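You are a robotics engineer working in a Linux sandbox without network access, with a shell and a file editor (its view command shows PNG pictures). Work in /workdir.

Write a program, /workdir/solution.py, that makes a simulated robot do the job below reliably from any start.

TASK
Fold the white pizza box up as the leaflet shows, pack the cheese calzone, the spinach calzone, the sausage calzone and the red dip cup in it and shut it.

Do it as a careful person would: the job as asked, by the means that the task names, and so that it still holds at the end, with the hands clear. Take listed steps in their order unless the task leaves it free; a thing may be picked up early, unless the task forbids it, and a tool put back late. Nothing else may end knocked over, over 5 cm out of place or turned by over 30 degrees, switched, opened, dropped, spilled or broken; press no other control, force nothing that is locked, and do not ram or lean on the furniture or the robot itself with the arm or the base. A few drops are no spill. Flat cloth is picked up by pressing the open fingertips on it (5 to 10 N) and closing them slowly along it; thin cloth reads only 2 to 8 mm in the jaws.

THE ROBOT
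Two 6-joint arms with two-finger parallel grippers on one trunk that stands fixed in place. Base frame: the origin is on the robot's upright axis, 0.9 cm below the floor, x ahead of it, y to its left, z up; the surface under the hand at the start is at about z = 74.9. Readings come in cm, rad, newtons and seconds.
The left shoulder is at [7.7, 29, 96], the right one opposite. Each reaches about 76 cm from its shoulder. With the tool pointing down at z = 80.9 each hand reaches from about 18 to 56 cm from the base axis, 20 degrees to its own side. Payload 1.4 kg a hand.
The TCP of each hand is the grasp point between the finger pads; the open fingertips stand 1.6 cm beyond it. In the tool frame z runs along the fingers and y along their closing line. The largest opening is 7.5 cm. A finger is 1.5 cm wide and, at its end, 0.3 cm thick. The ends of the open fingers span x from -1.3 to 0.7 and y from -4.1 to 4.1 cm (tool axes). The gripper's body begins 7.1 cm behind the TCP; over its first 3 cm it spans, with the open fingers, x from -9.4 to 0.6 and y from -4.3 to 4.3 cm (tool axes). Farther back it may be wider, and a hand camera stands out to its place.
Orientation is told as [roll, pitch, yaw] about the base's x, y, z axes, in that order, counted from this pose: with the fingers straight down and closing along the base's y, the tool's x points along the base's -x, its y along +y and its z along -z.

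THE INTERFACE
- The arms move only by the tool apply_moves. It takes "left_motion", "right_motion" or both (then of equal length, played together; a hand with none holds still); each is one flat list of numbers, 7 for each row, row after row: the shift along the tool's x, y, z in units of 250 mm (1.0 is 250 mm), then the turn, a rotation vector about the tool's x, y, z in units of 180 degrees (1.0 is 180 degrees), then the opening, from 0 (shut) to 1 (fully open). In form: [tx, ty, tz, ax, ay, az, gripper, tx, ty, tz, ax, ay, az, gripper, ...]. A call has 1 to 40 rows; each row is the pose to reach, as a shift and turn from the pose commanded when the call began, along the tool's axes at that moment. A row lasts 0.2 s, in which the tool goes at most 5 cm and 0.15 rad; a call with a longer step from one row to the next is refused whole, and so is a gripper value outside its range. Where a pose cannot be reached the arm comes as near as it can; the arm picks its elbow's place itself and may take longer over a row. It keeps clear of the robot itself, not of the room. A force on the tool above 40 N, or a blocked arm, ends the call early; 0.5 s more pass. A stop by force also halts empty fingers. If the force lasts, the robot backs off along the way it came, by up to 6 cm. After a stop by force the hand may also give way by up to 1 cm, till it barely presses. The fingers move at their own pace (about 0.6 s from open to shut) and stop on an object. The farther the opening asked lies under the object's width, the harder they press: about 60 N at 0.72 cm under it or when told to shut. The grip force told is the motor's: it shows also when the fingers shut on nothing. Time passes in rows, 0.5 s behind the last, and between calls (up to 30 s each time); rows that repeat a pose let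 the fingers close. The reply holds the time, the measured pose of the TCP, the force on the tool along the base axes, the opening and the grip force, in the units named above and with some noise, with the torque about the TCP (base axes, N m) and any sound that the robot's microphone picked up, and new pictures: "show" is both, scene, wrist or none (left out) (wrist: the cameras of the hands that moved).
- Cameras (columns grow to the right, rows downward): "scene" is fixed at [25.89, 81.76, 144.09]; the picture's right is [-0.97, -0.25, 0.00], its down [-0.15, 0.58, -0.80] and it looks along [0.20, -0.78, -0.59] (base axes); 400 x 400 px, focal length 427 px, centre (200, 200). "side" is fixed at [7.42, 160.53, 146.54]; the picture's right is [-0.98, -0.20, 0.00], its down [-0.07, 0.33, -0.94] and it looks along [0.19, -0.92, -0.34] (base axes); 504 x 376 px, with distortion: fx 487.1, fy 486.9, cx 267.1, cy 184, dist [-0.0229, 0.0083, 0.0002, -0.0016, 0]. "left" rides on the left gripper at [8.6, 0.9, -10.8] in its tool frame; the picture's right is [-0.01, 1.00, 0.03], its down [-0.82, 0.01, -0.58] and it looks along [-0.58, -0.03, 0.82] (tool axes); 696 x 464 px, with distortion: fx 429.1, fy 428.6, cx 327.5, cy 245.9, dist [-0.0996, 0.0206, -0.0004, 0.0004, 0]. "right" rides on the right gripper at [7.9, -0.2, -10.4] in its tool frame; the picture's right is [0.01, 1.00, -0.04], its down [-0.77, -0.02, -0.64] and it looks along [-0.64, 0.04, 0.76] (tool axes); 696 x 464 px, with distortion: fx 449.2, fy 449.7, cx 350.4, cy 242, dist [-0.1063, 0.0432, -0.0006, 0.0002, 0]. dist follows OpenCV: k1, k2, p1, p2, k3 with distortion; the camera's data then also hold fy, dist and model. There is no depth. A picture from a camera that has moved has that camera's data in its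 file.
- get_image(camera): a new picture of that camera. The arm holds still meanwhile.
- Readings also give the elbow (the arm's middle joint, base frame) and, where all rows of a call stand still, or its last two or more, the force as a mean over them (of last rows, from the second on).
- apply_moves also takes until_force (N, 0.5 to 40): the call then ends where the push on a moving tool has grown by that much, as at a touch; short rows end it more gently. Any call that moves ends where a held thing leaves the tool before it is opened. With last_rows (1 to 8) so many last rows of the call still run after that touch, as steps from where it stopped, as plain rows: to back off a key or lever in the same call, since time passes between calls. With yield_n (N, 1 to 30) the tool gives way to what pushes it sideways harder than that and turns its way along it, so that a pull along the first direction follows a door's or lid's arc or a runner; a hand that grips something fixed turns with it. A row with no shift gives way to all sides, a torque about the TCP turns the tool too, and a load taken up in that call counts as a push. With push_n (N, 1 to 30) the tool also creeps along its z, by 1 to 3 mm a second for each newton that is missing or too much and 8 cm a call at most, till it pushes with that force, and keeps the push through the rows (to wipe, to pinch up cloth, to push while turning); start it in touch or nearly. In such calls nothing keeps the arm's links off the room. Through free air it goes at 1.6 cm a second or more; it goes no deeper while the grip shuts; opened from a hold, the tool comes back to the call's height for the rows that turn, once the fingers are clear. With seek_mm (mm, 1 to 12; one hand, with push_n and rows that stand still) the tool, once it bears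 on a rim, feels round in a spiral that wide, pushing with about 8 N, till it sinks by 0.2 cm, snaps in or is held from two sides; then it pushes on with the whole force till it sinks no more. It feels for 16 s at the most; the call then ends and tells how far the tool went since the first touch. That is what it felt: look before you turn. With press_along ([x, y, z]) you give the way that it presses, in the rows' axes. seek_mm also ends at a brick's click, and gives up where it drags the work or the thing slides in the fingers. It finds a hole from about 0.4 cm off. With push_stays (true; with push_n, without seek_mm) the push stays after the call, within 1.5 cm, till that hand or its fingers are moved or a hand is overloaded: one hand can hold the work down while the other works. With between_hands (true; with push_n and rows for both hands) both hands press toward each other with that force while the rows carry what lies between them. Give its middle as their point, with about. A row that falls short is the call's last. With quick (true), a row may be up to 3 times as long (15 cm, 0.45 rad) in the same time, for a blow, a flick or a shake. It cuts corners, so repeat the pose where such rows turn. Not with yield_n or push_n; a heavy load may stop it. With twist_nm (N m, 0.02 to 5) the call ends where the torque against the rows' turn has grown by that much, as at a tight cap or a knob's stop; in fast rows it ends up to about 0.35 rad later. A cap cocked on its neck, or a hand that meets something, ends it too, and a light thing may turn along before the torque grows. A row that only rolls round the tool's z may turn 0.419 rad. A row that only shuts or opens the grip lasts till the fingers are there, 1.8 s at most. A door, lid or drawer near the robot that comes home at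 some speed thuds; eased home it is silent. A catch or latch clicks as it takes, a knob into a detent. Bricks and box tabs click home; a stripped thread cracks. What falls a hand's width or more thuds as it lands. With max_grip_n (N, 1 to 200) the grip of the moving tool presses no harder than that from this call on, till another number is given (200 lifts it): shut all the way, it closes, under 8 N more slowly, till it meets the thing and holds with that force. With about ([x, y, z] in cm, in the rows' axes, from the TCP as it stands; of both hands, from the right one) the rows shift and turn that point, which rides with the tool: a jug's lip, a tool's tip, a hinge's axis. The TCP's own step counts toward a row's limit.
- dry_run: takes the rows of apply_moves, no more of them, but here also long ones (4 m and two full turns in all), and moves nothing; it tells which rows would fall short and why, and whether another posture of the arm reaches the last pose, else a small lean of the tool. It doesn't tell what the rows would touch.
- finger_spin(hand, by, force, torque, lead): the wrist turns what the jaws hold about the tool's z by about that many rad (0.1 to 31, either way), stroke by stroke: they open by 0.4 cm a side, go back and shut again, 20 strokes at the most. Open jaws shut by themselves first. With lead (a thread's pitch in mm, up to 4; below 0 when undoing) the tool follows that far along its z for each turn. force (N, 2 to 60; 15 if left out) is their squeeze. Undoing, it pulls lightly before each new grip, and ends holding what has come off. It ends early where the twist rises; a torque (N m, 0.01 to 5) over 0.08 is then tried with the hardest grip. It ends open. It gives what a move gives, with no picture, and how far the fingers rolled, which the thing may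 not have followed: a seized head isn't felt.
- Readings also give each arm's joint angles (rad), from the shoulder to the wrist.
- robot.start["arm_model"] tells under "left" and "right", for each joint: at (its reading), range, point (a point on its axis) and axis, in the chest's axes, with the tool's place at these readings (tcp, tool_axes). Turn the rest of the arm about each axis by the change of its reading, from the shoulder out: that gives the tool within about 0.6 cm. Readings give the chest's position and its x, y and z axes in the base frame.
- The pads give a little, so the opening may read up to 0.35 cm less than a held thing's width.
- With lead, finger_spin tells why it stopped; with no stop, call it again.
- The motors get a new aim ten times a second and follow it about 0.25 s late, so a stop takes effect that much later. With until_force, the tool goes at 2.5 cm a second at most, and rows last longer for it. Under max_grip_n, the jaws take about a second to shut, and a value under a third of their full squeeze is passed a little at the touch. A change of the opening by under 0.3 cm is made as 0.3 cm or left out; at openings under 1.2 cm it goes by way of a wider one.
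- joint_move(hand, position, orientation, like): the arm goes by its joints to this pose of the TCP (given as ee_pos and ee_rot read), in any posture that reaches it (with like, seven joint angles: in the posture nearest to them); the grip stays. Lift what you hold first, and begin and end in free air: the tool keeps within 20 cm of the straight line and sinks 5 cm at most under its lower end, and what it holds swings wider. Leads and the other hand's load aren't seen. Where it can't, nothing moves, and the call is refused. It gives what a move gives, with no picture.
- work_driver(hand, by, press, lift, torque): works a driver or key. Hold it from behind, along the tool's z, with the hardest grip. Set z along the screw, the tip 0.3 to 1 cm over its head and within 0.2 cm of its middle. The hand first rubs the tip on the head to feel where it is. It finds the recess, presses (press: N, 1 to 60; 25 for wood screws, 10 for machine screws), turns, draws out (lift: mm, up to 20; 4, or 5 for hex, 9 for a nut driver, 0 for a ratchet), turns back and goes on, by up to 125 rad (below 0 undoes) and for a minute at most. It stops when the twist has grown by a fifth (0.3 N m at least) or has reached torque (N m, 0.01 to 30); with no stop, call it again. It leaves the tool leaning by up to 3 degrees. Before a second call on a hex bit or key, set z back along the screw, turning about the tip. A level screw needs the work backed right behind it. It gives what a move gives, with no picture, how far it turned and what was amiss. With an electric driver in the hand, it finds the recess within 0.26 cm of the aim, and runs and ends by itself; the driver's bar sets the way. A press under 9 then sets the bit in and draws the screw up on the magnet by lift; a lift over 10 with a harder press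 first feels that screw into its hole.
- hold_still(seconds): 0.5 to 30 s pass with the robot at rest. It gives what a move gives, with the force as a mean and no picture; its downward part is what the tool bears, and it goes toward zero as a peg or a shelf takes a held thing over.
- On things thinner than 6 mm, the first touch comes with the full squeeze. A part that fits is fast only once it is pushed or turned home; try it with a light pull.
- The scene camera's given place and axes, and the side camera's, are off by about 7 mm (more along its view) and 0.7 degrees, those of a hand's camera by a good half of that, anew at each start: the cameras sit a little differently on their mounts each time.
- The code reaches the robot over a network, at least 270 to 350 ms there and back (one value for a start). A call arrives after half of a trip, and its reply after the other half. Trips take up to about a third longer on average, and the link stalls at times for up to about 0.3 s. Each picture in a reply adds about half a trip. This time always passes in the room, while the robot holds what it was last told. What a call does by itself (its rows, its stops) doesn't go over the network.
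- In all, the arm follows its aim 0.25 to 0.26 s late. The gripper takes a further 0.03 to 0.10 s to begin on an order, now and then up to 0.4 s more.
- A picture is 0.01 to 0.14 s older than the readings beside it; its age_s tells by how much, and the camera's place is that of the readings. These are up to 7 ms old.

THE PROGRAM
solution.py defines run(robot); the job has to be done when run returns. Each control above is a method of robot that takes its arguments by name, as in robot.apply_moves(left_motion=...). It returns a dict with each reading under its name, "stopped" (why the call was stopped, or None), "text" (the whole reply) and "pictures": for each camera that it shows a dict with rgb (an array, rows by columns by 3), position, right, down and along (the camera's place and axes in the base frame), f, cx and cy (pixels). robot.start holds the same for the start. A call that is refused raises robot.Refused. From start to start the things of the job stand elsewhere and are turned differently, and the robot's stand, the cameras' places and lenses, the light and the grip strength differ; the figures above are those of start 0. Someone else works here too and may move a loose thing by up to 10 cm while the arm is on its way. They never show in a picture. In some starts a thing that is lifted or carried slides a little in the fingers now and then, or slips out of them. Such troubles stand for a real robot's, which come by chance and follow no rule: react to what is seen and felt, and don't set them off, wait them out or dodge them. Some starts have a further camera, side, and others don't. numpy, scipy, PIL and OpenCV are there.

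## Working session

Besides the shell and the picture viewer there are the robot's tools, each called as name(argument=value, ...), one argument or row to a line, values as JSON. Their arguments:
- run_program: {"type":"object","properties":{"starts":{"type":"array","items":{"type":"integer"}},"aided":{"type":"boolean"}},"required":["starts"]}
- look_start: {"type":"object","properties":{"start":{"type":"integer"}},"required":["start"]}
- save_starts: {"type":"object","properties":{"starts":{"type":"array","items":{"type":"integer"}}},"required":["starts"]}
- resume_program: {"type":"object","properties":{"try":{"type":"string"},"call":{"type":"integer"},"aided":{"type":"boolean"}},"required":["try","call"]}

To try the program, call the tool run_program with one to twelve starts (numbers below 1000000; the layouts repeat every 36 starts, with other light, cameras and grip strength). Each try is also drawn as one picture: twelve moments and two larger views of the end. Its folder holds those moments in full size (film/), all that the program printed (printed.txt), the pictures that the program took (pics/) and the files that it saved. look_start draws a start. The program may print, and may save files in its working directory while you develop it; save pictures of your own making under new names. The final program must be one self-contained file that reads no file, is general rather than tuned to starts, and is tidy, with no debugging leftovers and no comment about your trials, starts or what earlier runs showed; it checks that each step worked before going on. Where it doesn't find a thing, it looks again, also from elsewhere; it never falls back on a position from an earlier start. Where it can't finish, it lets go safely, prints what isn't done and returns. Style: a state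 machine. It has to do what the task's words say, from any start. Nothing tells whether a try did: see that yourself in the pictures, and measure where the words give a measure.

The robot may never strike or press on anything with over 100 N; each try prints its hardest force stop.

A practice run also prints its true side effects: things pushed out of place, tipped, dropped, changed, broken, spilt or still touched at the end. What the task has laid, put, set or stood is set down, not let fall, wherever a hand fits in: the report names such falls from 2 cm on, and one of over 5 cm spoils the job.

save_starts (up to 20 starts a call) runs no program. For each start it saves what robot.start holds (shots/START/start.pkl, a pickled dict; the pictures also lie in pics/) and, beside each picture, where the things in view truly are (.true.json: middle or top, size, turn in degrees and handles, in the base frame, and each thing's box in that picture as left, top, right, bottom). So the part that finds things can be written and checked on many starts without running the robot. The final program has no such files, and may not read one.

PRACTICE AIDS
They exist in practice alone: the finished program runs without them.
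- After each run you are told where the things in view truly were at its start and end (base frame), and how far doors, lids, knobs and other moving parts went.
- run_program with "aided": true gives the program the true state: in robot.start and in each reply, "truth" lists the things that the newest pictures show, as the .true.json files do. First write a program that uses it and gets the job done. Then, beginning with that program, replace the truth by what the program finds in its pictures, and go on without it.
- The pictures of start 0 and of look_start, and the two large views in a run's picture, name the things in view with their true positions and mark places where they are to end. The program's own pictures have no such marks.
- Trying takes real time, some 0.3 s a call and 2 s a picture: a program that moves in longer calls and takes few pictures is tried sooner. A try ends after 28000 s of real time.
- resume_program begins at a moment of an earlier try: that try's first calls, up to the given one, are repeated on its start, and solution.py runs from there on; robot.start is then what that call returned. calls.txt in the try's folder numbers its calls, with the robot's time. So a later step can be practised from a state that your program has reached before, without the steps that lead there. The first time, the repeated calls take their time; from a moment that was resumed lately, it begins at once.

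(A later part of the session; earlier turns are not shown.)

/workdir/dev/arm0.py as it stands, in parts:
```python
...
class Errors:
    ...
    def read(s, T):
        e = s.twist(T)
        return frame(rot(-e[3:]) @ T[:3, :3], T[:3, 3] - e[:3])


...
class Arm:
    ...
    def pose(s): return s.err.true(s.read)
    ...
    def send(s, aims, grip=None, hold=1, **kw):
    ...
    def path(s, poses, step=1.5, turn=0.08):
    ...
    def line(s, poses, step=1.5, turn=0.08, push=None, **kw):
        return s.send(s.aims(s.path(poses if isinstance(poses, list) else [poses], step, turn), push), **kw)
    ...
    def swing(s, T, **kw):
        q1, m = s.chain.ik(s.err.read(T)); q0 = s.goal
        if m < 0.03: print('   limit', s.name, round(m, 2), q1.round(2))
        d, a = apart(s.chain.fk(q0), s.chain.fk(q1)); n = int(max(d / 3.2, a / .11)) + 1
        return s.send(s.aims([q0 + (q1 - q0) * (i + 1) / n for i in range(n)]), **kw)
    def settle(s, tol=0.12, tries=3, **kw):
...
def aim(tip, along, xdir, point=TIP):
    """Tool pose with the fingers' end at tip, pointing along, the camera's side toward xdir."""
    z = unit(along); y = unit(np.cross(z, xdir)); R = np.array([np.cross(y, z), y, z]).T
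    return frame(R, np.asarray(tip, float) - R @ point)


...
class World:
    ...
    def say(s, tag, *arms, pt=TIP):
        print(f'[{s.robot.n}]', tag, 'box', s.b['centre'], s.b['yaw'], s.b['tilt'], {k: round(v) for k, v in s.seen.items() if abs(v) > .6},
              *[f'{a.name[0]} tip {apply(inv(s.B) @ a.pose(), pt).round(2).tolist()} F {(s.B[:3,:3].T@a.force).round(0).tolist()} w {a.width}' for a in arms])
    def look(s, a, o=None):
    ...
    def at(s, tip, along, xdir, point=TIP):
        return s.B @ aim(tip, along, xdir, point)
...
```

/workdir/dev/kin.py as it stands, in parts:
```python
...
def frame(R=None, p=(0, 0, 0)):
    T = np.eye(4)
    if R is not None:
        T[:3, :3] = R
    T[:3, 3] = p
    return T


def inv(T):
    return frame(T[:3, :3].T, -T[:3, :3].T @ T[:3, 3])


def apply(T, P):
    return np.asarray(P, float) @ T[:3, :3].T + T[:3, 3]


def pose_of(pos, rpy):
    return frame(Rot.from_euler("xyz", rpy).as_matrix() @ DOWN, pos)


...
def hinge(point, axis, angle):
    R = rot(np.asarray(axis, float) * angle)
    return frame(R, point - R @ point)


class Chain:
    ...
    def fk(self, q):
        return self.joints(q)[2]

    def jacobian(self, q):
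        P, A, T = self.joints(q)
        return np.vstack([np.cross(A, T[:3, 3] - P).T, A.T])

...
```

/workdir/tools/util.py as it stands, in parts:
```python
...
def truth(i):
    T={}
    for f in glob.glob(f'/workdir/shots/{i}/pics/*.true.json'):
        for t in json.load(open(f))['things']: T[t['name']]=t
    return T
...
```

```bash
cd /workdir; cat dev/arm0.py dev/calib.py dev/e1.py dev/log.py mk; cat tools/util.py
```

```text
TIP = np.array([0.1, 0.0, 1.5])
CORNER = np.array([0.7, 0.0, 1.35])


def flat_edges():
    P, N = [], []
    for n, (_, _, _, o) in PANELS.items():
        p, m = rim_points(o, 0.5)
        ok = ~np.any([within(v[3], p + 0.9 * m) for v in PANELS.values()], 0)
        P.append(p[ok]); N.append(m[ok])
    for o in SLOTS:
        p, m = rim_points(o, 0.4); P.append(p); N.append(-m)
    P, N = np.vstack(P), np.vstack(N)
    return np.c_[P, np.full(len(P), CARD / 2)], np.c_[N, np.zeros(len(P))]


def fit_flat(sh, C, rs=(45, 30, 20, 12, 6, 4, 3)):
    from scipy.optimize import least_squares
    P0, N = flat_edges()
    g = cv2.GaussianBlur(sh.grey, (0, 0), 0.8)
    for r in rs:
        P = P0.copy()
        P[((C[:3, 3] - P) * N).sum(1) > 0, 2] *= EDGE_SIDE
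        uv = sh.project(P, C); t = sh.project(P + 0.1 * np.cross(Z, N), C) - uv; n = np.c_[t[:, 1], -t[:, 0]]; n /= np.linalg.norm(n, axis=1)[:, None] + 1e-9
        n *= np.sign(((sh.project(P + 0.1 * N, C) - uv) * n).sum(1))[:, None]
        s = np.arange(-r - 3, r + 3.1, 0.5)
        S = uv[:, None] + n[:, None] * s[None, :, None]
        v = sample(g, S); d = (v[:, :-4] - v[:, 4:])[:, 4:-4]; ss = s[6:-6]
        d = d * (v[:, 12:] > 50) * (v[:, :-12] > 150) * sh.inside(S[:, 6:-6], 4)
        k = d.argmax(1); ok = (d.max(1) > 15) & sh.inside(uv, 5)
        w = np.exp(-(np.arange(len(ss))[None] - k[:, None]) ** 2 / 18) * np.maximum(d, 0) ** 2
        tgt = uv + n * ((w * ss).sum(1) / (w.sum(1) + 1e-9))[:, None]
        if ok.sum() < 30: return C, 0, 9
        f = lambda x: np.r_[((sh.project(P[ok], C @ frame(rot(x[:3]), x[3:])) - tgt[ok]) * n[ok]).sum(1), x[3:] * (2 if r > 10 else .2)]
        o = least_squares(f, np.zeros(6), loss='cauchy', f_scale=max(r / 8, .7), x_scale=[.03] * 3 + [1] * 3)
        C = C @ frame(rot(o.x[:3]), o.x[3:])
    e = np.abs(o.fun[:-3])
    return C, (e < 1.5).sum(), np.median(e)
EDGE_SIDE = 1


def find_tip(sh, M, p):
    C = inv(M)
    c = sh.pixels(apply(C, p)); d = unit(sh.pixels(apply(C, p + np.array([0.4, 0, .6]))) - c); n = np.array([-d[1], d[0]])
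    a, b = np.meshgrid(np.arange(-60, 40, .5), np.arange(-45, 45, .5), indexing='ij')
    g = sample(sh.grey, c + a[..., None] * d + b[..., None] * n)
    dark = np.median(g[:10][g[:10] <= np.percentile(g[:10], 25)]); bright = np.median(g[-60:])
    if bright < dark + 50: return None
    m = cv2.morphologyEx((g < (dark + bright) / 2).astype(np.uint8), cv2.MORPH_OPEN, np.ones((5, 5), np.uint8))
    k, lab = cv2.connectedComponents(m)
    if not lab[0].any(): return None
    m = lab == np.bincount(lab[0][lab[0] > 0]).argmax()
    top = np.nonzero(m.any(1))[0].max()
    if top > 190 or m[top - 8].sum() > 34: return None
    return c + (a[top, 0] + .25) * d + (-45 + np.nonzero(m[top - 4])[0].mean() * .5) * n


def mount_shift(sh, M):
    from scipy.optimize import least_squares
    P = CORNER + [[0, 3.85, 0], [0, -3.85, 0]]
    u = [find_tip(sh, M, p) for p in P]
    if u[0] is None or u[1] is None: return None
    o = least_squares(lambda x: (sh.pixels(apply(inv(M), P + x)) - u).ravel(), np.zeros(3))
    return -o.x if np.abs(o.fun).max() < 3 else None


class Errors:
    """True tool pose against the one read, learnt from measurements (a Gaussian process)."""
    def __init__(s, chain):
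        s.c = chain; s.data = []; s.alpha = None
    def basis(s, T):
        J = s.c.jacobian(s.c.ik(T)[0]); R = T[:3, :3]; O = np.zeros((3, 3)); I = np.eye(3)
        return np.hstack([J * np.r_[0, 0, 0, 1, 1, 1][:, None] * .04, J * .008, np.r_[R, O] * .2, np.r_[I, O] * .5, np.r_[O, R] * .01])
    def kernel(s, Ta, Ba, Tb, Bb):
        d = np.sum((Ta[:3, 3] - Tb[:3, 3]) ** 2) / 20 ** 2 + np.sum((Ta[:3, :3] - Tb[:3, :3]) ** 2) / 2 / 1.0 ** 2
        return Ba @ Bb.T + np.exp(-d / 2) * np.diag(np.r_[[.3] * 3, [.008] * 3] ** 2)
    def add(s, T, H, y, sd):
        s.data.append((T, s.basis(T), H, y, sd))
        K = np.block([[a[2] @ s.kernel(a[0], a[1], b[0], b[1]) @ b[2].T for b in s.data] for a in s.data])
        s.alpha = np.linalg.solve(K + np.diag(np.concatenate([d[4] for d in s.data]) ** 2), np.concatenate([d[3] for d in s.data]))
    def add_pose(s, T, true):
        s.add(T, np.eye(6), np.r_[true[:3, 3] - T[:3, 3], rotvec(true[:3, :3] @ T[:3, :3].T)], np.r_[[.1] * 3, [.004] * 3])
    def twist(s, T):
        if not s.data: return np.zeros(6)
        B = s.basis(T)
        return np.hstack([s.kernel(T, B, d[0], d[1]) @ d[2].T for d in s.data]) @ s.alpha
    def true(s, T):
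        e = s.twist(T)
        return frame(rot(e[3:]) @ T[:3, :3], T[:3, 3] + e[:3])
    def read(s, T):
        e = s.twist(T)
        return frame(rot(-e[3:]) @ T[:3, :3], T[:3, 3] - e[:3])


def between(A, B, t):
    return frame(A[:3, :3] @ rot(t * rotvec(A[:3, :3].T @ B[:3, :3])), A[:3, 3] + t * (B[:3, 3] - A[:3, 3]))


def apart(A, B):
    return np.linalg.norm(A[:3, 3] - B[:3, 3]), np.arccos(np.clip((np.sum(A[:3, :3] * B[:3, :3]) - 1) / 2, -1, 1))


class Arm:
    DEAD = np.array([.003, .026, .018, .020, .018, .013])
    def __init__(s, W, name):
        s.W = W; s.name = name; s.chain = Chain(name, W.robot.start['arm_model'][name]); s.err = Errors(s.chain)
        s.update(W.robot.start); s.cmd = s.read.copy(); s.grip = 1.0; s.goal = s.q.copy(); s.way = np.zeros(6); s.shift = np.zeros(3)
        s.trim = np.zeros(6)
    def update(s, o):
        if s.name + '_ee_pos' in o:
            s.read = pose_of(o[s.name + '_ee_pos'], o[s.name + '_ee_rot']); s.q = s.chain.ik(s.read)[0]
            s.force = np.array(o.get(s.name + '_mean force', o[s.name + '_contact_force'])); s.width = o[s.name + '_grip_width']
    def pose(s): return s.err.true(s.read)
    KP = np.array([80, 80, 80, 15, 10, 10.])
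    push = np.zeros(3)
    def aims(s, Q, push=None):
        out = []; p0 = s.push; s.push = np.zeros(3) if push is None else s.W.B[:3, :3] @ np.array(push, float)
        for k, q in enumerate(Q):
            s.way = np.clip(s.way + (q - s.goal) / 0.003, -1, 1); s.goal = q
            F = p0 + (s.push - p0) * min(1, (k + 1) / min(len(Q), 3))
            T = s.chain.fk(q + s.way * s.DEAD + s.trim + s.chain.jacobian(q)[:3].T @ F / 100 / s.KP); last = out[-1] if out else s.cmd
            d, a = apart(last, T); n = int(max(d / 4.8, a / .145)) + 1
            out += [between(last, T, (i + 1) / n) for i in range(n)]
        return out
    def send(s, aims, grip=None, hold=1, **kw):
        aims = aims + [aims[-1] if aims else s.cmd] * hold
        if grip is not None: s.grip = grip
        for k in range(0, len(aims), 40):
            rows = []
            for T in aims[k:k + 40]:
                D = inv(s.cmd) @ T; rows += [*(D[:3, 3] / 25), *(rotvec(D[:3, :3]) / np.pi), s.grip]
            o = s.W.call('apply_moves', **{s.name + '_motion': [float(v) for v in rows]}, **kw)
            s.cmd = T
            s.W.robot.note(cmd=T, hand=s.name, goal=s.goal, way=s.way)
            bad = [l for l in o['text'].split('\n') if 'out of reach' in l or 'fall short' in l]
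            if bad or o['stopped']:
                print('   !!', s.name, o['stopped'], bad); s.cmd = s.read.copy(); s.goal = s.q.copy(); s.way = np.zeros(6); break
        return o
    def path(s, poses, step=1.5, turn=0.08):
        Q = []; A = s.chain.fk(s.goal)
        for T in poses:
            B = s.err.read(T); d, a = apart(A, B); n = int(max(d / step, a / turn) - 1e-6) + 1
            for i in range(n):
                q, m = s.chain.ik(between(A, B, (i + 1) / n)); Q.append(q)
                if m < 0.03: print('   limit', s.name, round(m, 2), q.round(2))
            A = B
        return Q
    def line(s, poses, step=1.5, turn=0.08, push=None, **kw):
        return s.send(s.aims(s.path(poses if isinstance(poses, list) else [poses], step, turn), push), **kw)
    def press(s, push, **kw):
        s.goal = s.q.copy(); s.trim = s.trim * 0
        return s.send(s.aims([s.goal] * 3, push), **kw)
    def swing(s, T, **kw):
        q1, m = s.chain.ik(s.err.read(T)); q0 = s.goal
        if m < 0.03: print('   limit', s.name, round(m, 2), q1.round(2))
        d, a = apart(s.chain.fk(q0), s.chain.fk(q1)); n = int(max(d / 3.2, a / .11)) + 1
        return s.send(s.aims([q0 + (q1 - q0) * (i + 1) / n for i in range(n)]), **kw)
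    def settle(s, tol=0.12, tries=3, **kw):
        for _ in range(tries):
            d, a = apart(s.read, s.chain.fk(s.goal))
            if d < tol and a < .015: break
            r = s.goal - s.q
            s.trim = s.trim + r * (np.abs(r) > .0015)
            s.way = np.where(np.abs(r) > .003, np.sign(r), s.way)
            s.send(s.aims([s.goal]), **kw)
        return (s.read[:3, 3] - s.chain.fk(s.goal)[:3, 3]).round(2)


def aim(tip, along, xdir, point=TIP):
    """Tool pose with the fingers' end at tip, pointing along, the camera's side toward xdir."""
    z = unit(along); y = unit(np.cross(z, xdir)); R = np.array([np.cross(y, z), y, z]).T
    return frame(R, np.asarray(tip, float) - R @ point)


NAMES = {'right side': 'side+', 'left side': 'side-', 'front wall': 'front', 'wall top': 'rim', 'inner wall': 'inner', 'back wall': 'back', 'lid': 'lid', 'lid flap': 'flap',
         'right lid wing': 'wing+', 'left lid wing': 'wing-', 'right front ear': 'front ear+', 'left front ear': 'front ear-', 'right back ear': 'back ear+', 'left back ear': 'back ear-'}


class World:
    def __init__(s, robot):
        s.robot = robot; s.ang = {}; s.B = None; s.truth(robot.start)
        s.arms = {n: Arm(s, n) for n in SIDE}; s.L = s.arms['left']; s.R = s.arms['right']
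    def truth(s, o):
        T = {t['name']: t for t in o.get('truth', [])}; s.seen = {}
        for k, v in NAMES.items():
            if 'white pizza box ' + k in T: s.seen[v] = s.ang[v] = T['white pizza box ' + k]['now']
        b = T.get('white pizza box')
        if b:
            s.b = b; a = np.radians(b['yaw']); ax = [np.angle(complex(*T['white pizza box ' + k]['pivot'][:2]) - complex(*b['centre'][:2])) - o for k, o in (('back wall', np.pi / 2), ('front wall', -np.pi / 2), ('right side', 0), ('left side', np.pi)) if 'white pizza box ' + k in T]
            if ax: a += np.mean(wrap(np.array(ax) - a)) * len(ax) / (len(ax) + 1)
            s.B = frame(rz(a), [*b['centre'][:2], (b['centre'][2] + sum(b['foot_top_z'])) / 3])
    def call(s, name, **kw):
        o = getattr(s.robot, name)(**kw); s.truth(o); s.o = o
        for a in s.arms.values(): a.update(o)
        for l in o['text'].split('\n'):
            if 'sound' in l or 'hear' in l or 'click' in l: print('   ##', l)
        return o
    def say(s, tag, *arms, pt=TIP):
        print(f'[{s.robot.n}]', tag, 'box', s.b['centre'], s.b['yaw'], s.b['tilt'], {k: round(v) for k, v in s.seen.items() if abs(v) > .6},
              *[f'{a.name[0]} tip {apply(inv(s.B) @ a.pose(), pt).round(2).tolist()} F {(s.B[:3,:3].T@a.force).round(0).tolist()} w {a.width}' for a in arms])
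    def look(s, a, o=None):
        sh = Shot((o or s.call('get_image', camera=a.name))['pictures'][a.name]); M = inv(a.read) @ sh.T
        if a.width > 7.3 and not a.shift.any():
            d = mount_shift(sh, M); print('mount', a.name, d)
            if d is not None: a.shift = d
        M = frame(None, a.shift) @ M
        C, n, m = fit_flat(sh, inv(s.B) @ a.pose() @ M)
        true = s.B @ C @ inv(M)
        print('look', a.name, n, round(m, 2), (true[:3, 3] - a.pose()[:3, 3]).round(2), np.degrees(rotvec(true[:3, :3] @ a.pose()[:3, :3].T)).round(1))
        if n > 80 and m < .5 and a.shift.any(): a.err.add_pose(a.read, true)
    def at(s, tip, along, xdir, point=TIP):
        return s.B @ aim(tip, along, xdir, point)
    def dump(s):
        import pickle
        pickle.dump({n: {k: v for k, v in a.__dict__.items() if k not in ('W', 'chain', 'err')} | {'data': a.err.data, 'alpha': a.err.alpha} for n, a in s.arms.items()}, open('state.pkl', 'wb'))
def calib(W):
    L, R = W.L, W.R
    R.swing(pose_of([28,-42,97],[0,-.1,-.3]))
    for p,al,x in (([3,-3,16],[0,0.1,-1],[1,-.4,0]),([6,-10,11],[-.1,.2,-1],[.6,-1,0]),([14,-5,8],[-.5,0,-1],[0,-1,0])):
        W.look(L,L.swing(W.at(p,al,x),show='wrist'))
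    L.swing(pose_of([28,42,97],[0,-.1,.3]))
    for p,al,x in (([2,14,14],[-.1,-0.1,-1],[1,.4,0]),([2,10,11],[0,-.3,-1],[.6,1,0])):
        W.look(R,R.swing(W.at(p,al,x),show='wrist'))
def main(robot):
    W=World(robot); L,R=W.L,W.R
    calib(W)
    H=lambda z:W.at([-3,4,z],[0,-.6,-1],[.3,1,0])
    R.line(H(3),grip=0); R.settle(); R.line(H(0.2),step=.5); R.press([0,0,-15])
    w=4.0; first=True
    for tilt,fore,F in ((5,0,3),(5,12,3),(5,-12,3),(25,0,3),(25,12,3),(25,-12,3),(45,0,3),(12,0,1.5),(12,25,3),(12,-25,3)):
        al=[-np.tan(np.radians(tilt)),np.tan(np.radians(fore)),-1]
        T=aim([0,0,0],al,[0,-1,0]); sg=np.sign(T[0,1]); pt=np.array([.1,sg*w/2,1.5])
        P=lambda x,z:W.at([x,-3,z],al,[0,-1,0],pt)
        now=lambda:apply(inv(W.B)@L.pose(),pt)
        if first: L.swing(P(16.5,10)@frame(None,[8,0,0]),grip=w/7.5); first=False
        L.line(P(14.5,2)); L.line(P(14.5,-.4),step=.5); zc=now()[2]; a0=W.ang['side+']
        L.line([P(14.5,1),P(16.3,1),P(16.3,.5)]); L.line(P(16.3,zc-.6),step=.4); z0=now()[2]
        L.line(P(15.2,z0-.1),step=.3); L.press([-F,0,0])
        x0,_,z1=now(); out=[]
        for h in (.1,.2,.3,.45,.7,1.0):
            L.line(P(x0-h*h/10,z1+h),step=.1,push=[-F,0,0]); out.append(f'{now()[0]-x0:.2f}/{now()[2]-z0:.2f}:{W.ang["side+"]}')
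        L.line([P(17,z1+1),P(17,3)],step=.7)
        print((tilt,fore,F),f'zc {zc:.2f} z0 {z0:.2f} x0 {x0:.2f} dz {z1-z0:.2f} a0 {a0}',*out,'rest',W.ang['side+'])
        if W.ang['side+']>8: L.line([P(17,4),P(14,4)])
    W.say('end')
import pickle as _pk, cv2 as _cv, time as _time


class Logged:
    """Development only: records every call and reply."""
    def __init__(s, robot):
        s._r = robot; s.start = robot.start; s.Refused = robot.Refused; s.log = []; s.n = 0; s.tag = ''
        s._add('start', {}, robot.start)
    def _add(s, name, kw, o):
        d = {k: v for k, v in o.items() if k not in ('pictures',)}
        d['pictures'] = {}
        for c, p in (o.get('pictures') or {}).items():
            p = dict(p); p['png'] = _cv.imencode('.jpg', p.pop('rgb')[:, :, ::-1], [_cv.IMWRITE_JPEG_QUALITY, 98, _cv.IMWRITE_JPEG_SAMPLING_FACTOR, _cv.IMWRITE_JPEG_SAMPLING_FACTOR_444])[1]; d['pictures'][c] = p
        s.log.append(dict(n=s.n, call=name, kw=kw, out=d, tag=s.tag))
    def note(s, **kw): s.log[-1].setdefault('note', {}).update(kw)
    def save(s): _pk.dump(s.log, open('log.pkl', 'wb'))
    def __getattr__(s, name):
        f = getattr(s._r, name)
        def g(**kw):
            o = f(**kw); s.n += 1; s._add(name, kw, o); return o
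        return g


def run(robot):
    import traceback
    r = Logged(robot)
    t = _time.process_time()
    try:
        main(r)
    except Exception:
        traceback.print_exc(); print(traceback.format_exc())
    r.save()
    print('calls', r.n, 'cpu', round(_time.process_time() - t, 1))
#!/bin/bash
cd /workdir; out=""; for f in "$@"; do cat dev/$f.py; echo; echo; done > solution.py; cat dev/log.py >> solution.py; python3 -m py_compile solution.py
import json,glob,pickle,numpy as np,cv2
np.set_printoptions(precision=3,suppress=True,linewidth=200)
def truth(i):
    T={}
    for f in glob.glob(f'/workdir/shots/{i}/pics/*.true.json'):
        for t in json.load(open(f))['things']: T[t['name']]=t
    return T
def start(i): return pickle.load(open(f'/workdir/shots/{i}/start.pkl','rb'))
def loadpic(f):
    c=json.load(open(f[:-4]+'.json'))
    for k in ('position','right','down','along','dist'):
        if k in c: c[k]=np.array(c[k],float)
    c['rgb']=cv2.imread(f)[:,:,::-1].copy()
    return c
def proj(c,P):
    P=np.asarray(P,float)-c['position']
    z=P@c['along']; x=P@c['right']/z; y=P@c['down']/z
    if 'dist' in c:
        k1,k2,p1,p2,k3=c['dist']; r=x*x+y*y; s=1+k1*r+k2*r*r+k3*r**3
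        x,y=x*s+2*p1*x*y+p2*(r+2*x*x),y*s+p1*(r+2*y*y)+2*p2*x*y
    return np.stack([c['f']*x+c['cx'],c.get('fy',c['f'])*y+c['cy']],-1)
def Rz(a): return np.array([[np.cos(a),-np.sin(a),0],[np.sin(a),np.cos(a),0],[0,0,1]])
def rect(c,centre,yaw,s=20,xr=(-20,20),yr=(-26,45)):
    X,Y=np.meshgrid(np.arange(xr[0],xr[1],1/s),np.arange(yr[0],yr[1],1/s),indexing='ij')
    P=np.stack([X,Y,0*X],-1)@Rz(yaw).T+centre
    uv=proj(c,P).astype(np.float32)
    return cv2.remap(c['rgb'][:,:,::-1].copy(),uv[...,0]-0.5,uv[...,1]-0.5,cv2.INTER_CUBIC)
def loadlog(d):
    L=pickle.load(open(d+'/log.pkl','rb'))
    for e in L:
        for p in e['out']['pictures'].values():
            p['rgb']=cv2.imdecode(p.pop('png'),1)[:,:,::-1].copy()
    return L
def lastrun(k=1):
    return sorted(glob.glob('/workdir/runs/*'),key=lambda s:int(s.split('/')[-1].split('_')[0]))[-k]
```

```bash
cd /workdir; ls start0 start0/pics pics runs/009_start17 runs/009_start17/film; cat start0/pics/000_scene.json; python3 - <<'E'
import sys; sys.path.insert(0,'tools')
from util import *
T=truth(17)
for k,v in T.items(): print(json.dumps(v))
E
```

```text
pics:

runs/009_start17:
calls.txt
film
film.png
log.pkl
pics
printed.txt
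solution.py

runs/009_start17/film:
00_0s.png
01_21s.png
02_39s.png
03_56s.png
04_74s.png
05_90s.png
06_107s.png
07_127s.png
08_150s.png
09_179s.png
10_211s.png
11_242s.png

start0:
pics

start0/pics:
000_left.json
000_left.png
000_right.json
000_right.png
000_scene.json
000_scene.png
000_side.json
000_side.png
{"position": [25.89, 81.76, 144.09], "right": [-0.9691, -0.2466, 0.0], "down": [-0.1465, 0.5758, -0.8044], "along": [0.1983, -0.7795, -0.5941], "f": 426.6, "cx": 200.0, "cy": 200.0, "age_s": 0.093}{"name": "white pizza box", "centre": [43.9, 6.2, 75.1], "size": [20.3, 21.3, 0.3], "yaw": -168.0, "tilt": 0, "foot_top_z": [74.9, 75.2], "box": [32, -19, 378, 249]}
{"name": "cheese calzone", "centre": [25.9, 32.6, 76.0], "size": [10.8, 5.3, 2.1], "yaw": -116.0, "tilt": 0, "foot_top_z": [74.9, 77.0]}
{"name": "white pizza box inside", "top": [43.9, 6.0, 75.2], "size": [17.6, 17.6], "yaw": -168.0}
{"name": "spinach calzone", "centre": [46.2, 42.5, 76.0], "size": [10.8, 5.3, 2.1], "yaw": 97.0, "tilt": 0, "foot_top_z": [74.9, 77.0], "box": [589, 80, 703, 161]}
{"name": "sausage calzone", "centre": [65.9, -33.4, 76.0], "size": [10.8, 5.3, 2.1], "yaw": -55.0, "tilt": 0, "foot_top_z": [74.9, 77.0], "box": [-32, 297, 22, 342]}
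{"name": "red dip cup", "centre": [38.4, -35.6, 76.2], "size": [5.6, 5.6, 2.6], "yaw": -74.0, "tilt": 0, "foot_top_z": [74.9, 77.5]}
{"name": "white pizza box right back ear", "centre": [34.1, -9.4, 75.1], "handles": [[35.0, -11.6, 75.1]], "moves": "turns", "axis": [-0.98, -0.21, 0.0], "pivot": [33.4, -6.6, 75.1], "now": 0.0, "shut_open": [90.0, 0.0], "box": [-47, 13, 38, 104]}
{"name": "white pizza box front wall", "centre": [41.1, 19.2, 75.1], "moves": "turns", "axis": [0.98, 0.21, 0.0], "pivot": [41.6, 16.6, 75.1], "now": -0.0, "shut_open": [90.0, 0.0], "box": [293, -19, 437, 196]}
{"name": "white pizza box right front ear", "centre": [28.6, 16.5, 75.1], "handles": [[28.5, 18.8, 75.1]], "moves": "turns", "axis": [0.98, 0.21, 0.0], "pivot": [29.1, 13.6, 75.1], "now": -0.0, "shut_open": [90.0, 0.0]}
{"name": "white pizza box wall top", "centre": [40.4, 22.2, 75.1], "moves": "turns", "axis": [0.98, 0.21, 0.0], "pivot": [40.5, 21.8, 75.1], "now": -0.0, "shut_open": [90.0, 0.0], "box": [383, -19, 442, 177]}
{"name": "white pizza box inner wall", "centre": [39.8, 25.0, 75.1], "handles": [[39.4, 26.8, 75.1]], "moves": "turns", "axis": [0.98, 0.21, 0.0], "pivot": [40.4, 22.5, 75.1], "now": 0.0, "shut_open": [90.0, 0.0], "box": [394, -19, 502, 176]}
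{"name": "white pizza box right side", "centre": [31.3, 3.5, 75.1], "moves": "turns", "axis": [-0.21, 0.98, 0.0], "pivot": [33.9, 4.1, 75.1], "now": 0.0, "shut_open": [90.0, 0.0], "box": [-20, -18, 235, 82]}
{"name": "white pizza box right lid wing", "centre": [37.8, -22.2, 75.1], "handles": [[36.5, -23.7, 75.1]], "moves": "turns", "axis": [-0.21, 0.98, 0.0], "pivot": [39.8, -21.4, 75.1], "now": 0.0, "shut_open": [90.0, 0.0], "box": [-48, 90, -10, 132]}
{"name": "white pizza box back wall", "centre": [46.6, -6.8, 75.1], "moves": "turns", "axis": [-0.98, -0.21, 0.0], "pivot": [46.1, -4.2, 75.1], "now": -0.0, "shut_open": [90.0, 0.0], "box": [-12, 74, 181, 263]}
{"name": "white pizza box left front ear", "centre": [53.6, 21.8, 75.1], "handles": [[52.1, 23.8, 75.1]], "moves": "turns", "axis": [0.98, 0.21, 0.0], "pivot": [54.3, 19.0, 75.1], "now": -0.0, "shut_open": [90.0, 0.0], "box": [376, 179, 447, 235]}
{"name": "white pizza box lid", "centre": [49.3, -19.3, 75.1], "moves": "turns", "axis": [-0.98, -0.21, 0.0], "pivot": [47.2, -9.4, 75.1], "now": 0.0, "shut_open": [90.0, 0.0], "box": [-49, 103, 140, 300]}
```

View /workdir/start0/pics/000_scene.png

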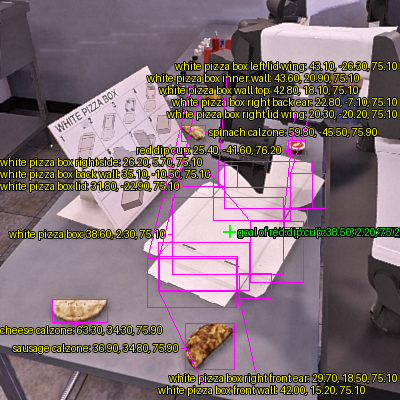

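```bash
cd /workdir; python3 - <<'E'
import re
s=open('dev/arm0.py').read()
s=s.replace("""    push = np.zeros(3)
    def aims(s, Q, push=None):
        out = []; p0 = s.push; s.push = np.zeros(3) if push is None else s.W.B[:3, :3] @ np.array(push, float)""","""    push = np.zeros(3); spot = np.zeros(3)
    def aims(s, Q, push=None):
        out = []; p0 = s.push; s.push = np.zeros(3) if push is None else s.W.B[:3, :3] @ np.array(push, float)""")
s=s.replace("s.chain.jacobian(q)[:3].T @ F / 100 / s.KP)","s.chain.jacobian(q).T @ np.r_[F, np.cross(s.chain.fk(q)[:3, :3] @ s.spot, F)] / 100 / s.KP)")
open('dev/arm0.py','w').write(s)
E
cat > dev/e2.py <<'E'
def main(robot):
    W=World(robot); L,R=W.L,W.R
    R.swing(pose_of([28,-42,97],[0,-.1,-.3]))
    for p,al,x in (([3,-3,16],[0,0.1,-1],[1,-.4,0]),([6,-10,11],[-.1,.2,-1],[.6,-1,0]),([12,-5,8],[-.1,0,-1],[0,-1,0])):
        W.look(L,L.swing(W.at(p,al,x),show='wrist'))
    for lean,F,G,turn in ((3,10,4,.03),(5,10,8,.03),(3,15,2,.03),(3,15,6,.1)):
        w=6.9
        al=lambda a:[-np.tan(np.radians(a)),0,-1]
        sg=np.sign(aim([0,0,0],al(0),[0,-1,0])[0,1])
        inner=lambda w:np.array([.1,-sg*(w/2+.1),1.5]); outer=lambda w:np.array([.1,sg*w/2,1.5])
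        P=lambda x,z,a,w:W.at([x,-3,z],al(a),[0,-1,0],inner(w))
        st=lambda:f"[{W.ang['side+']} w{L.width:.2f} g{W.o['left_gripper_force']:.0f} i{apply(inv(W.B)@L.pose(),inner(L.width))[::2].round(2)} o{apply(inv(W.B)@L.pose(),outer(L.width))[::2].round(2)}]"
        L.spot=np.zeros(3)
        L.line(P(9.1,2.5,lean,w),grip=w/7.5,max_grip_n=200); L.settle(); L.line(P(9.1,.2,lean,w),step=.5); 
        L.line(P(9.1,.2,lean,w),push=[0,0,-F],hold=3); print((lean,F,G,turn),'down',st())
        L.send([],grip=0,hold=8,max_grip_n=G); print('  shut',st(),W.b['centre'],W.b['yaw'])
        T0=L.pose(); c=apply(T0,inner(L.width)); ax=W.B[:3,:3]@[0,-1,0]; L.spot=inner(L.width); L.goal=L.q.copy()
        for a in (4,8,14,22):
            L.line(hinge(c,ax,np.radians(a))@T0,turn=turn,push=[0,0,-F],show='wrist' if a==22 else 'none'); print('  ',a,st())
        L.send([],grip=1,hold=3,max_grip_n=200); 
        L.line(frame(None,[0,0,6]+W.B[:3,0]*1.5)@L.pose()); print('  rest',W.ang['side+'],W.b['centre'],W.b['yaw'])
        if W.ang['side+']>30: break
        L.line(P(7,4,lean,7.5)); L.line(P(7,.2,lean,7.5),push=[0,0,-4]); L.line(P(7,2.5,lean,7.5))
    W.say('end')
E
./mk kin cam box arm0 e2
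```

```text
(no output)
```

run_program(
  starts=[17],
  aided=true,
)

```text
start 17: the program ran to its end; ended at 136 s after 61 calls; force stops 0; side effects: none; picture: runs/010_start17/film.png
truly, at the start (base frame, cm): white pizza box middle [43.9, 6.2, 75.1], turned -168.0 degrees; cheese calzone middle [25.9, 32.6, 76.0], turned -116.0 degrees; white pizza box inside top [43.9, 6.0, 75.2], turned -168.0 degrees; spinach calzone middle [46.2, 42.5, 76.0], turned 97.0 degrees; sausage calzone middle [65.9, -33.4, 76.0], turned -55.0 degrees; red dip cup middle [38.4, -35.6, 76.2], turned -74.0 degrees; white pizza box right back ear middle [34.1, -9.4, 75.1], turned to 0.0 degrees (shut 90.0, open 0.0); white pizza box front wall middle [41.1, 19.2, 75.1], turned to -0.0 degrees (shut 90.0, open 0.0); white pizza box right front ear middle [28.6, 16.5, 75.1], turned to -0.0 degrees (shut 90.0, open 0.0); white pizza box wall top middle [40.4, 22.2, 75.1], turned to -0.0 degrees (shut 90.0, open 0.0); white pizza box inner wall middle [39.8, 25.0, 75.1], turned to 0.0 degrees (shut 90.0, open 0.0); white pizza box right side middle [31.3, 3.5, 75.1], turned to 0.0 degrees (shut 90.0, open 0.0); white pizza box right lid wing middle [37.8, -22.2, 75.1], turned to 0.0 degrees (shut 90.0, open 0.0); white pizza box back wall middle [46.6, -6.8, 75.1], turned to -0.0 degrees (shut 90.0, open 0.0); white pizza box left front ear middle [53.6, 21.8, 75.1], turned to -0.0 degrees (shut 90.0, open 0.0); white pizza box lid middle [49.3, -19.3, 75.1], turned to 0.0 degrees (shut 90.0, open 0.0)
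truly, at the end (base frame, cm): white pizza box middle [38.6, 5.0, 75.1], turned -165.0 degrees; cheese calzone middle [25.9, 32.6, 76.0], turned -116.0 degrees; white pizza box inside top [38.7, 4.8, 75.2], turned -165.0 degrees; spinach calzone middle [46.2, 42.5, 76.0], turned 97.0 degrees; sausage calzone middle [65.9, -33.4, 76.0], turned -55.0 degrees; red dip cup middle [38.4, -35.6, 76.2], turned -74.0 degrees; white pizza box right side middle [26.3, 1.7, 75.3], turned to 3.6 degrees (shut 90.0, open 0.0); white pizza box right front ear middle [22.9, 14.5, 75.3], turned to 0.2 degrees (shut 90.0, open 0.0); white pizza box front wall middle [35.2, 17.9, 75.1], turned to 0.0 degrees (shut 90.0, open 0.0); white pizza box right back ear middle [29.7, -11.1, 75.3], turned to 0.1 degrees (shut 90.0, open 0.0); white pizza box wall top middle [34.4, 20.7, 75.1], turned to -0.0 degrees (shut 90.0, open 0.0); white pizza box back wall middle [42.1, -7.9, 75.1], turned to -0.0 degrees (shut 90.0, open 0.0); white pizza box inner wall middle [33.7, 23.6, 75.1], turned to -0.0 degrees (shut 90.0, open 0.0); white pizza box left side middle [51.0, 8.3, 75.1], turned to -0.0 degrees (shut 90.0, open 0.0); white pizza box left front ear middle [47.6, 21.1, 75.1], turned to 0.0 degrees (shut 90.0, open 0.0); white pizza box left back ear middle [54.4, -4.5, 75.1], turned to 0.0 degrees (shut 90.0, open 0.0)
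truly, parts that move: white pizza box right back ear turns from 90 (shut) to 0 (open) degrees: 0 at the start, 0 to 0.1 on the way, 0.1 at the end; white pizza box front wall turns from 90 (shut) to 0 (open) degrees: -0 at the start, -0 to -0 on the way, 0 at the end; white pizza box right front ear turns from 90 (shut) to 0 (open) degrees: -0 at the start, -0 to 0.2 on the way, 0.2 at the end; white pizza box wall top turns from 90 (shut) to 0 (open) degrees: -0 at the start, -0 to -0 on the way, -0 at the end; white pizza box inner wall turns from 90 (shut) to 0 (open) degrees: 0 at the start, 0 to 0 on the way, -0 at the end; white pizza box right side turns from 90 (shut) to 0 (open) degrees: 0 at the start, -0.1 to 13.6 on the way, 3.6 at the end; white pizza box right lid wing turns from 90 (shut) to 0 (open) degrees: 0 at the start, 0 to 0.1 on the way, 0.1 at the end; white pizza box back wall turns from 90 (shut) to 0 (open) degrees: -0 at the start, -0 to -0 on the way, -0 at the end
mount left [-0.47336551 -0.44621098  0.53930043]
look left 146 0.12 [ 0.07 -0.32 -0.16] [-0.3 -2.9 -2.4]
look left 233 0.15 [-0.12 -0.26  0.22] [ 0.3 -0.3 -0.1]
look left 112 0.27 [-0.03 -0.5  -0.25] [-0.6  0.   0.4]
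(3, 10, 4, 0.03) down [0.0 w6.90 g0 i[9.14 0.21] o[16.13 -0.17]]
  shut [0.0 w5.79 g3 i[9.62 0.14] o[15.51 -0.16]] [43.7, 6.2, 75.1] -168.0
   4 [3.0 w5.79 g3 i[9.58 0.2 ] o[15.47  0.21]]
   8 [0.8 w4.23 g0 i[9.77 0.27] o[14.09  0.58]]
   14 [0.8 w1.56 g0 i[10.2   0.39] o[11.84  0.66]]
   22 [0.8 w0.00 g40 i[10.13  0.53] o[10.23  0.56]]
  rest 0.8 [42.4, 5.8, 75.1] -167.0
(5, 10, 8, 0.03) down [-0.0 w6.84 g0 i[9.16 0.41] o[16.08 -0.19]]
  shut [-0.0 w4.50 g8 i[10.57  0.15] o[15.16 -0.15]] [42.1, 5.8, 75.1] -167.0
   4 [3.0 w4.50 g8 i[10.69  0.22] o[15.29  0.22]]
   8 [6.5 w4.50 g8 i[10.66  0.32] o[15.25  0.6 ]]
   14 [-0.0 w3.09 g0 i[10.9   0.36] o[14.04  0.91]]
   22 [-0.0 w0.00 g42 i[11.16  0.49] o[11.25  0.51]]
  rest 0.0 [41.6, 5.6, 75.1] -167.0
(3, 15, 2, 0.03) down [-0.0 w6.84 g0 i[9.25 0.16] o[16.18 -0.14]]
  shut [0.0 w6.57 g2 i[9.36 0.14] o[16.03 -0.14]] [41.5, 5.6, 75.1] -167.0
   4 [0.0 w5.25 g0 i[9.34 0.21] o[14.69  0.25]]
   8 [0.0 w2.37 g0 i[9.55 0.26] o[12.01  0.44]]
   14 [0.1 w0.06 g0 i[9.57 0.37] o[9.73 0.4 ]]
   22 [0.1 w0.06 g0 i[9.51 0.52] o[9.66 0.57]]
  rest 0.1 [39.5, 5.2, 75.1] -165.0
(3, 15, 6, 0.1) down [-0.0 w6.90 g0 i[9.2  0.16] o[16.2  -0.15]]
  shut [0.0 w5.91 g4 i[9.45 0.14] o[15.46 -0.15]] [39.2, 5.2, 75.1] -165.0
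   4 [3.2 w5.91 g4 i[9.4  0.22] o[15.41  0.25]]
   8 [7.3 w5.64 g9 i[9.62 0.27] o[15.34  0.71]]
   14 [13.6 w5.61 g8 i[9.62 0.35] o[15.24  1.36]]
   22 [3.9 w3.81 g0 i[9.7  0.49] o[13.41  1.74]]
  rest 3.9 [38.6, 5.0, 75.1] -165.0
[61] end box [38.6, 5.0, 75.1] -165.0 0 {'side+': 4}
calls 61 cpu 0.6
```

```bash
cd /workdir; cat > dev/e3.py <<'E'
def main(robot):
    W=World(robot); L,R=W.L,W.R
    R.swing(pose_of([28,-42,97],[0,-.1,-.3]))
    for p,al,x in (([3,-3,16],[0,0.1,-1],[1,-.4,0]),([-4,-10,12],[-.2,.2,-1],[.6,-1,0]),([-12,-6,10],[-.3,0,-1],[0.2,-1,0])):
        W.look(L,L.swing(W.at(p,al,x),show='wrist'))
    for F,G,top,turn in ((15,6,15,.14),(15,6,25,.14),(18,10,35,.14),(18,10,50,.14),(18,6,70,.14)):
        w=6.9; lean=3
        al=lambda a:[np.tan(np.radians(a)),0,-1]
        sg=-np.sign(aim([0,0,0],al(0),[0,-1,0])[0,1])
        inner=lambda w:np.array([.1,-sg*(w/2+.1),1.5]); outer=lambda w:np.array([.1,sg*w/2,1.5])
        P=lambda x,z,a,w:W.at([-x,-1,z],al(a),[0,-1,0],inner(w))
        st=lambda:f"[{W.ang['side-']} w{L.width:.2f} g{W.o['left_gripper_force']:.0f} i{apply(inv(W.B)@L.pose(),inner(L.width))[::2].round(2)} o{apply(inv(W.B)@L.pose(),outer(L.width))[::2].round(2)}]"
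        L.spot=np.zeros(3)
        L.line(P(9.1,3.5,lean,w),grip=w/7.5,max_grip_n=200); L.settle(); L.line(P(9.1,.2,lean,w),step=.7); 
        L.line(P(9.1,.2,lean,w),push=[0,0,-F],hold=2); print((F,G,top,turn),'down',st())
        L.send([],grip=0,hold=5,max_grip_n=G); print('  shut',st(),W.b['centre'],W.b['yaw'])
        T0=L.pose(); c=apply(T0,inner(L.width)); ax=W.B[:3,:3]@[0,1,0]; L.spot=inner(L.width); L.goal=L.q.copy()
        n=int(np.radians(top)/turn)+1
        L.line([hinge(c,ax,np.radians(top)*(i+1)/n)@T0 for i in range(n)],turn=.15,push=[0,0,-F],hold=0,show='wrist'); print('  ',top,st())
        for k in range(2): L.send([],hold=4); print('    wait',st())
        L.send([],grip=1,hold=3,max_grip_n=200); print('    open',st())
        L.line(L.pose()@frame(None,[0,0,-2])); L.line(frame(None,[0,0,6])@L.pose()); print('  rest',W.ang['side-'],W.b['centre'],W.b['yaw'])
        if W.ang['side-']>30: break
        L.line(P(7,7,lean,7.5)); L.line(P(7,.2,lean,7.5),push=[0,0,-4]); L.line(P(7,3.5,lean,7.5)); print('  flat',W.ang['side-'])
    W.say('end')
E
./mk kin cam box arm0 e3
```

```text
(no output)
```

run_program(
  starts=[0],
  aided=true,
)

```text
start 0: the program ran to its end; ended at 168 s after 75 calls; force stops 6, the hardest at 60 N; side effects: calzone box is still touched; calzone box right dust is still touched; picture: runs/011_start0/film.png
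truly, at the start (base frame, cm): white pizza box middle [38.6, 2.3, 75.1], turned 165.0 degrees; cheese calzone middle [63.3, 34.3, 75.9], turned 14.0 degrees; white pizza box inside top [38.5, 2.2, 75.2], turned 165.0 degrees; spinach calzone middle [59.8, -45.5, 75.9], turned 137.0 degrees; sausage calzone middle [36.9, 34.8, 75.9], turned -119.0 degrees; red dip cup middle [25.4, -41.6, 76.2], turned 39.0 degrees; white pizza box right front ear middle [29.7, 18.5, 75.1], turned to -0.0 degrees (shut 90.0, open 0.0); white pizza box lid middle [31.8, -22.9, 75.1], turned to 0.0 degrees (shut 90.0, open 0.0); white pizza box back wall middle [35.1, -10.5, 75.1], turned to -0.0 degrees (shut 90.0, open 0.0); white pizza box right side middle [26.2, 5.7, 75.1], turned to 0.0 degrees (shut 90.0, open 0.0); white pizza box right lid wing middle [20.3, -20.2, 75.1], turned to 0.0 degrees (shut 90.0, open 0.0); white pizza box right back ear middle [22.8, -7.1, 75.1], turned to 0.0 degrees (shut 90.0, open 0.0); white pizza box front wall middle [42.0, 15.2, 75.1], turned to -0.0 degrees (shut 90.0, open 0.0); white pizza box wall top middle [42.8, 18.1, 75.1], turned to -0.0 degrees (shut 90.0, open 0.0); white pizza box inner wall middle [43.6, 20.9, 75.1], turned to 0.0 degrees (shut 90.0, open 0.0); white pizza box left lid wing middle [43.1, -26.3, 75.1], turned to 0.0 degrees (shut 90.0, open 0.0)
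truly, at the end (base frame, cm): white pizza box middle [26.9, 18.2, 75.1], turned 168.0 degrees; cheese calzone middle [63.3, 34.3, 75.9], turned 14.0 degrees; white pizza box inside top [26.9, 18.0, 75.2], turned 168.0 degrees; spinach calzone middle [59.8, -45.5, 75.9], turned 137.0 degrees; sausage calzone middle [38.0, 41.4, 75.9], turned -166.0 degrees; red dip cup middle [24.8, -43.3, 76.2], turned 33.0 degrees; white pizza box front wall middle [29.6, 31.2, 75.1], turned to 0.0 degrees (shut 90.0, open 0.0); white pizza box wall top middle [30.2, 34.1, 75.1], turned to 0.1 degrees (shut 90.0, open 0.0); white pizza box inner wall middle [30.8, 37.0, 75.1], turned to 0.1 degrees (shut 90.0, open 0.0); white pizza box left front ear middle [42.2, 28.5, 75.1], turned to 0.0 degrees (shut 90.0, open 0.0); white pizza box left side middle [39.5, 15.6, 75.1], turned to 0.0 degrees (shut 90.0, open 0.0); white pizza box right front ear middle [17.1, 33.7, 75.1], turned to 0.0 degrees (shut 90.0, open 0.0); white pizza box right side middle [14.4, 20.8, 75.1], turned to 0.0 degrees (shut 90.0, open 0.0); white pizza box back wall middle [24.2, 5.1, 75.1], turned to 0.0 degrees (shut 90.0, open 0.0); white pizza box left back ear middle [36.8, 2.6, 75.1], turned to 0.0 degrees (shut 90.0, open 0.0); white pizza box right back ear middle [11.7, 7.8, 75.1], turned to 0.1 degrees (shut 90.0, open 0.0)
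truly, parts that move: white pizza box right front ear turns from 90 (shut) to 0 (open) degrees: -0 at the start, -0 to -0 on the way, 0 at the end; white pizza box lid turns from 90 (shut) to 0 (open) degrees: 0 at the start, 0 to 0 on the way, 0 at the end; white pizza box back wall turns from 90 (shut) to 0 (open) degrees: -0 at the start, -0 to -0 on the way, 0 at the end; white pizza box right side turns from 90 (shut) to 0 (open) degrees: 0 at the start, 0 to 0.1 on the way, 0 at the end; white pizza box right lid wing turns from 90 (shut) to 0 (open) degrees: 0 at the start, 0 to 0 on the way, 0 at the end; white pizza box right back ear turns from 90 (shut) to 0 (open) degrees: 0 at the start, 0 to 0.3 on the way, 0.1 at the end; white pizza box front wall turns from 90 (shut) to 0 (open) degrees: -0 at the start, -0 to 0.1 on the way, 0 at the end; white pizza box wall top turns from 90 (shut) to 0 (open) degrees: -0 at the start, -0 to 0.1 on the way, 0.1 at the end
7 g0 i[8.58 2.52] o[1.39 0.28]]
   !! left None ["left hand out of reach, approached as far as the arm can: row 2 (row 2: the arm would meet the robot's body; short by 4.3 cm and 0.017 rad)"]
   !! left None ["left hand out of reach, approached as far as the arm can: row 1 (row 1: the arm would meet the robot's body; short by 3.6 cm and 0.035 rad)"]
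  rest 0.0 [28.0, 14.0, 75.1] 165.0
   !! left None ["left hand out of reach, approached as far as the arm can: row 1 (row 1: the arm would meet the robot's body; short by 3.7 cm and 0.017 rad)"]
   !! left None ["left hand out of reach, approached as far as the arm can: row 1 (row 1: the arm would meet the robot's body; short by 3.7 cm and 0.017 rad)"]
   !! left None ["left hand out of reach, approached as far as the arm can: row 1 (row 1: the arm would meet the robot's body; short by 3.9 cm and 0.035 rad)"]
  flat 0.0
   !! left None ["left hand out of reach, approached as far as the arm can: row 1 (row 1: the arm would meet the robot's body; short by 4.1 cm and 0.035 rad)"]
   !! left None ["left hand out of reach, approached as far as the arm can: row 1 (row 1: the arm would meet the robot's body; short by 3.3 cm and 0.035 rad)"]
   !! left None ["left hand out of reach, approached as far as the arm can: row 1 (row 1: the arm would meet the robot's body; short by 3.5 cm and 0.035 rad)"]
(18, 6, 70, 0.14) down [0.0 w6.84 g0 i[8.7  1.37] o[1.9  0.07]]
  shut [0.0 w0.00 g46 i[2.75 0.13] o[2.65 0.11]] [26.3, 14.7, 75.1] 168.0
   !! left None ["left hand out of reach, approached as far as the arm can: row 2 (row 2: the arm would meet the robot's body; short by 3.1 cm and 0.052 rad)"]
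   70 [0.0 w0.00 g46 i[ 3.07 -0.13] o[ 2.97 -0.13]]
    wait [0.0 w0.00 g46 i[ 3.06 -0.13] o[ 2.96 -0.13]]
    wait [0.0 w0.00 g46 i[ 3.06 -0.13] o[ 2.96 -0.13]]
    open [0.0 w7.41 g0 i[10.24  0.84] o[ 2.81 -0.07]]
  rest 0.0 [27.3, 17.2, 75.1] 168.0
   !! left stopped in row 10 (left hand): the force on the tool passed its limit at 60 N (the readings are from after the stop) (hand on the robot's body); the commanded pose is now the measured one []
   !! left None ["left hand out of reach, approached as far as the arm can: row 8 (row 8: the arm would meet the robot's body; short by 0.4 cm and 0.0 rad)"]
   !! left None ["left hand out of reach, approached as far as the arm can: row 1 (row 1: the arm would meet the robot's body; short by 2.6 cm and 0.087 rad)"]
  flat 0.0
[75] end box [26.9, 18.2, 75.1] 168.0 0 {}
calls 75 cpu 0.8
```

```bash
cd /workdir; head -24 runs/011_start0/printed.txt | cut -c1-200
```

```text
mount left [-0.16175883  0.10799122  0.33379077]
look left 138 0.22 [ 0.35 -0.01 -0.01] [ 3.4 -2.  -1.5]
look left 148 0.17 [-0.17 -0.2  -0.15] [-0.   0.1 -0.7]
look left 98 0.21 [-0.51 -0.04  0.74] [ 0.5 -1.9  0.5]
   limit left -0.04 [-0.6   1.25  0.45  1.33  0.04  1.1 ]
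   limit left -0.35 [-0.61  1.38  0.24  1.47  0.07  1.13]
   limit left -0.47 [-0.62  1.41  0.24  1.5   0.09  1.16]
   limit left -0.6 [-0.62  1.43  0.24  1.53  0.11  1.18]
   limit left -0.29 [-0.62  1.44  0.24  1.52  0.11  1.18]
   limit left -0.33 [-0.62  1.45  0.24  1.51  0.11  1.18]
   limit left -0.37 [-0.62  1.46  0.24  1.51  0.11  1.18]
   limit left -0.41 [-0.62  1.47  0.24  1.5   0.11  1.18]
   limit left -0.45 [-0.62  1.47  0.24  1.49  0.11  1.18]
   limit left -0.49 [-0.62  1.48  0.24  1.48  0.11  1.18]
   limit left -0.53 [-0.62  1.49  0.24  1.48  0.11  1.18]
   limit left -0.57 [-0.62  1.49  0.24  1.47  0.11  1.18]
   limit left -0.35 [-0.62  1.49  0.24  1.47  0.11  1.18]
   limit left -0.46 [-0.62  1.49  0.24  1.47  0.11  1.18]
   limit left -0.57 [-0.62  1.49  0.24  1.47  0.11  1.18]
(15, 6, 15, 0.14) down [0.0 w6.87 g0 i[-2.33  0.4 ] o[-9.3   0.29]]
  shut [0.0 w0.66 g4 i[-6.49  0.3 ] o[-7.25  0.31]] [38.3, 2.3, 75.1] 165.0
   15 [0.1 w0.00 g6 i[-7.78  0.69] o[-7.88  0.71]]
    wait [0.1 w0.00 g6 i[-7.79  0.69] o[-7.89  0.71]]
    wait [0.1 w0.00 g6 i[-7.79  0.68] o[-7.89  0.7 ]]
```

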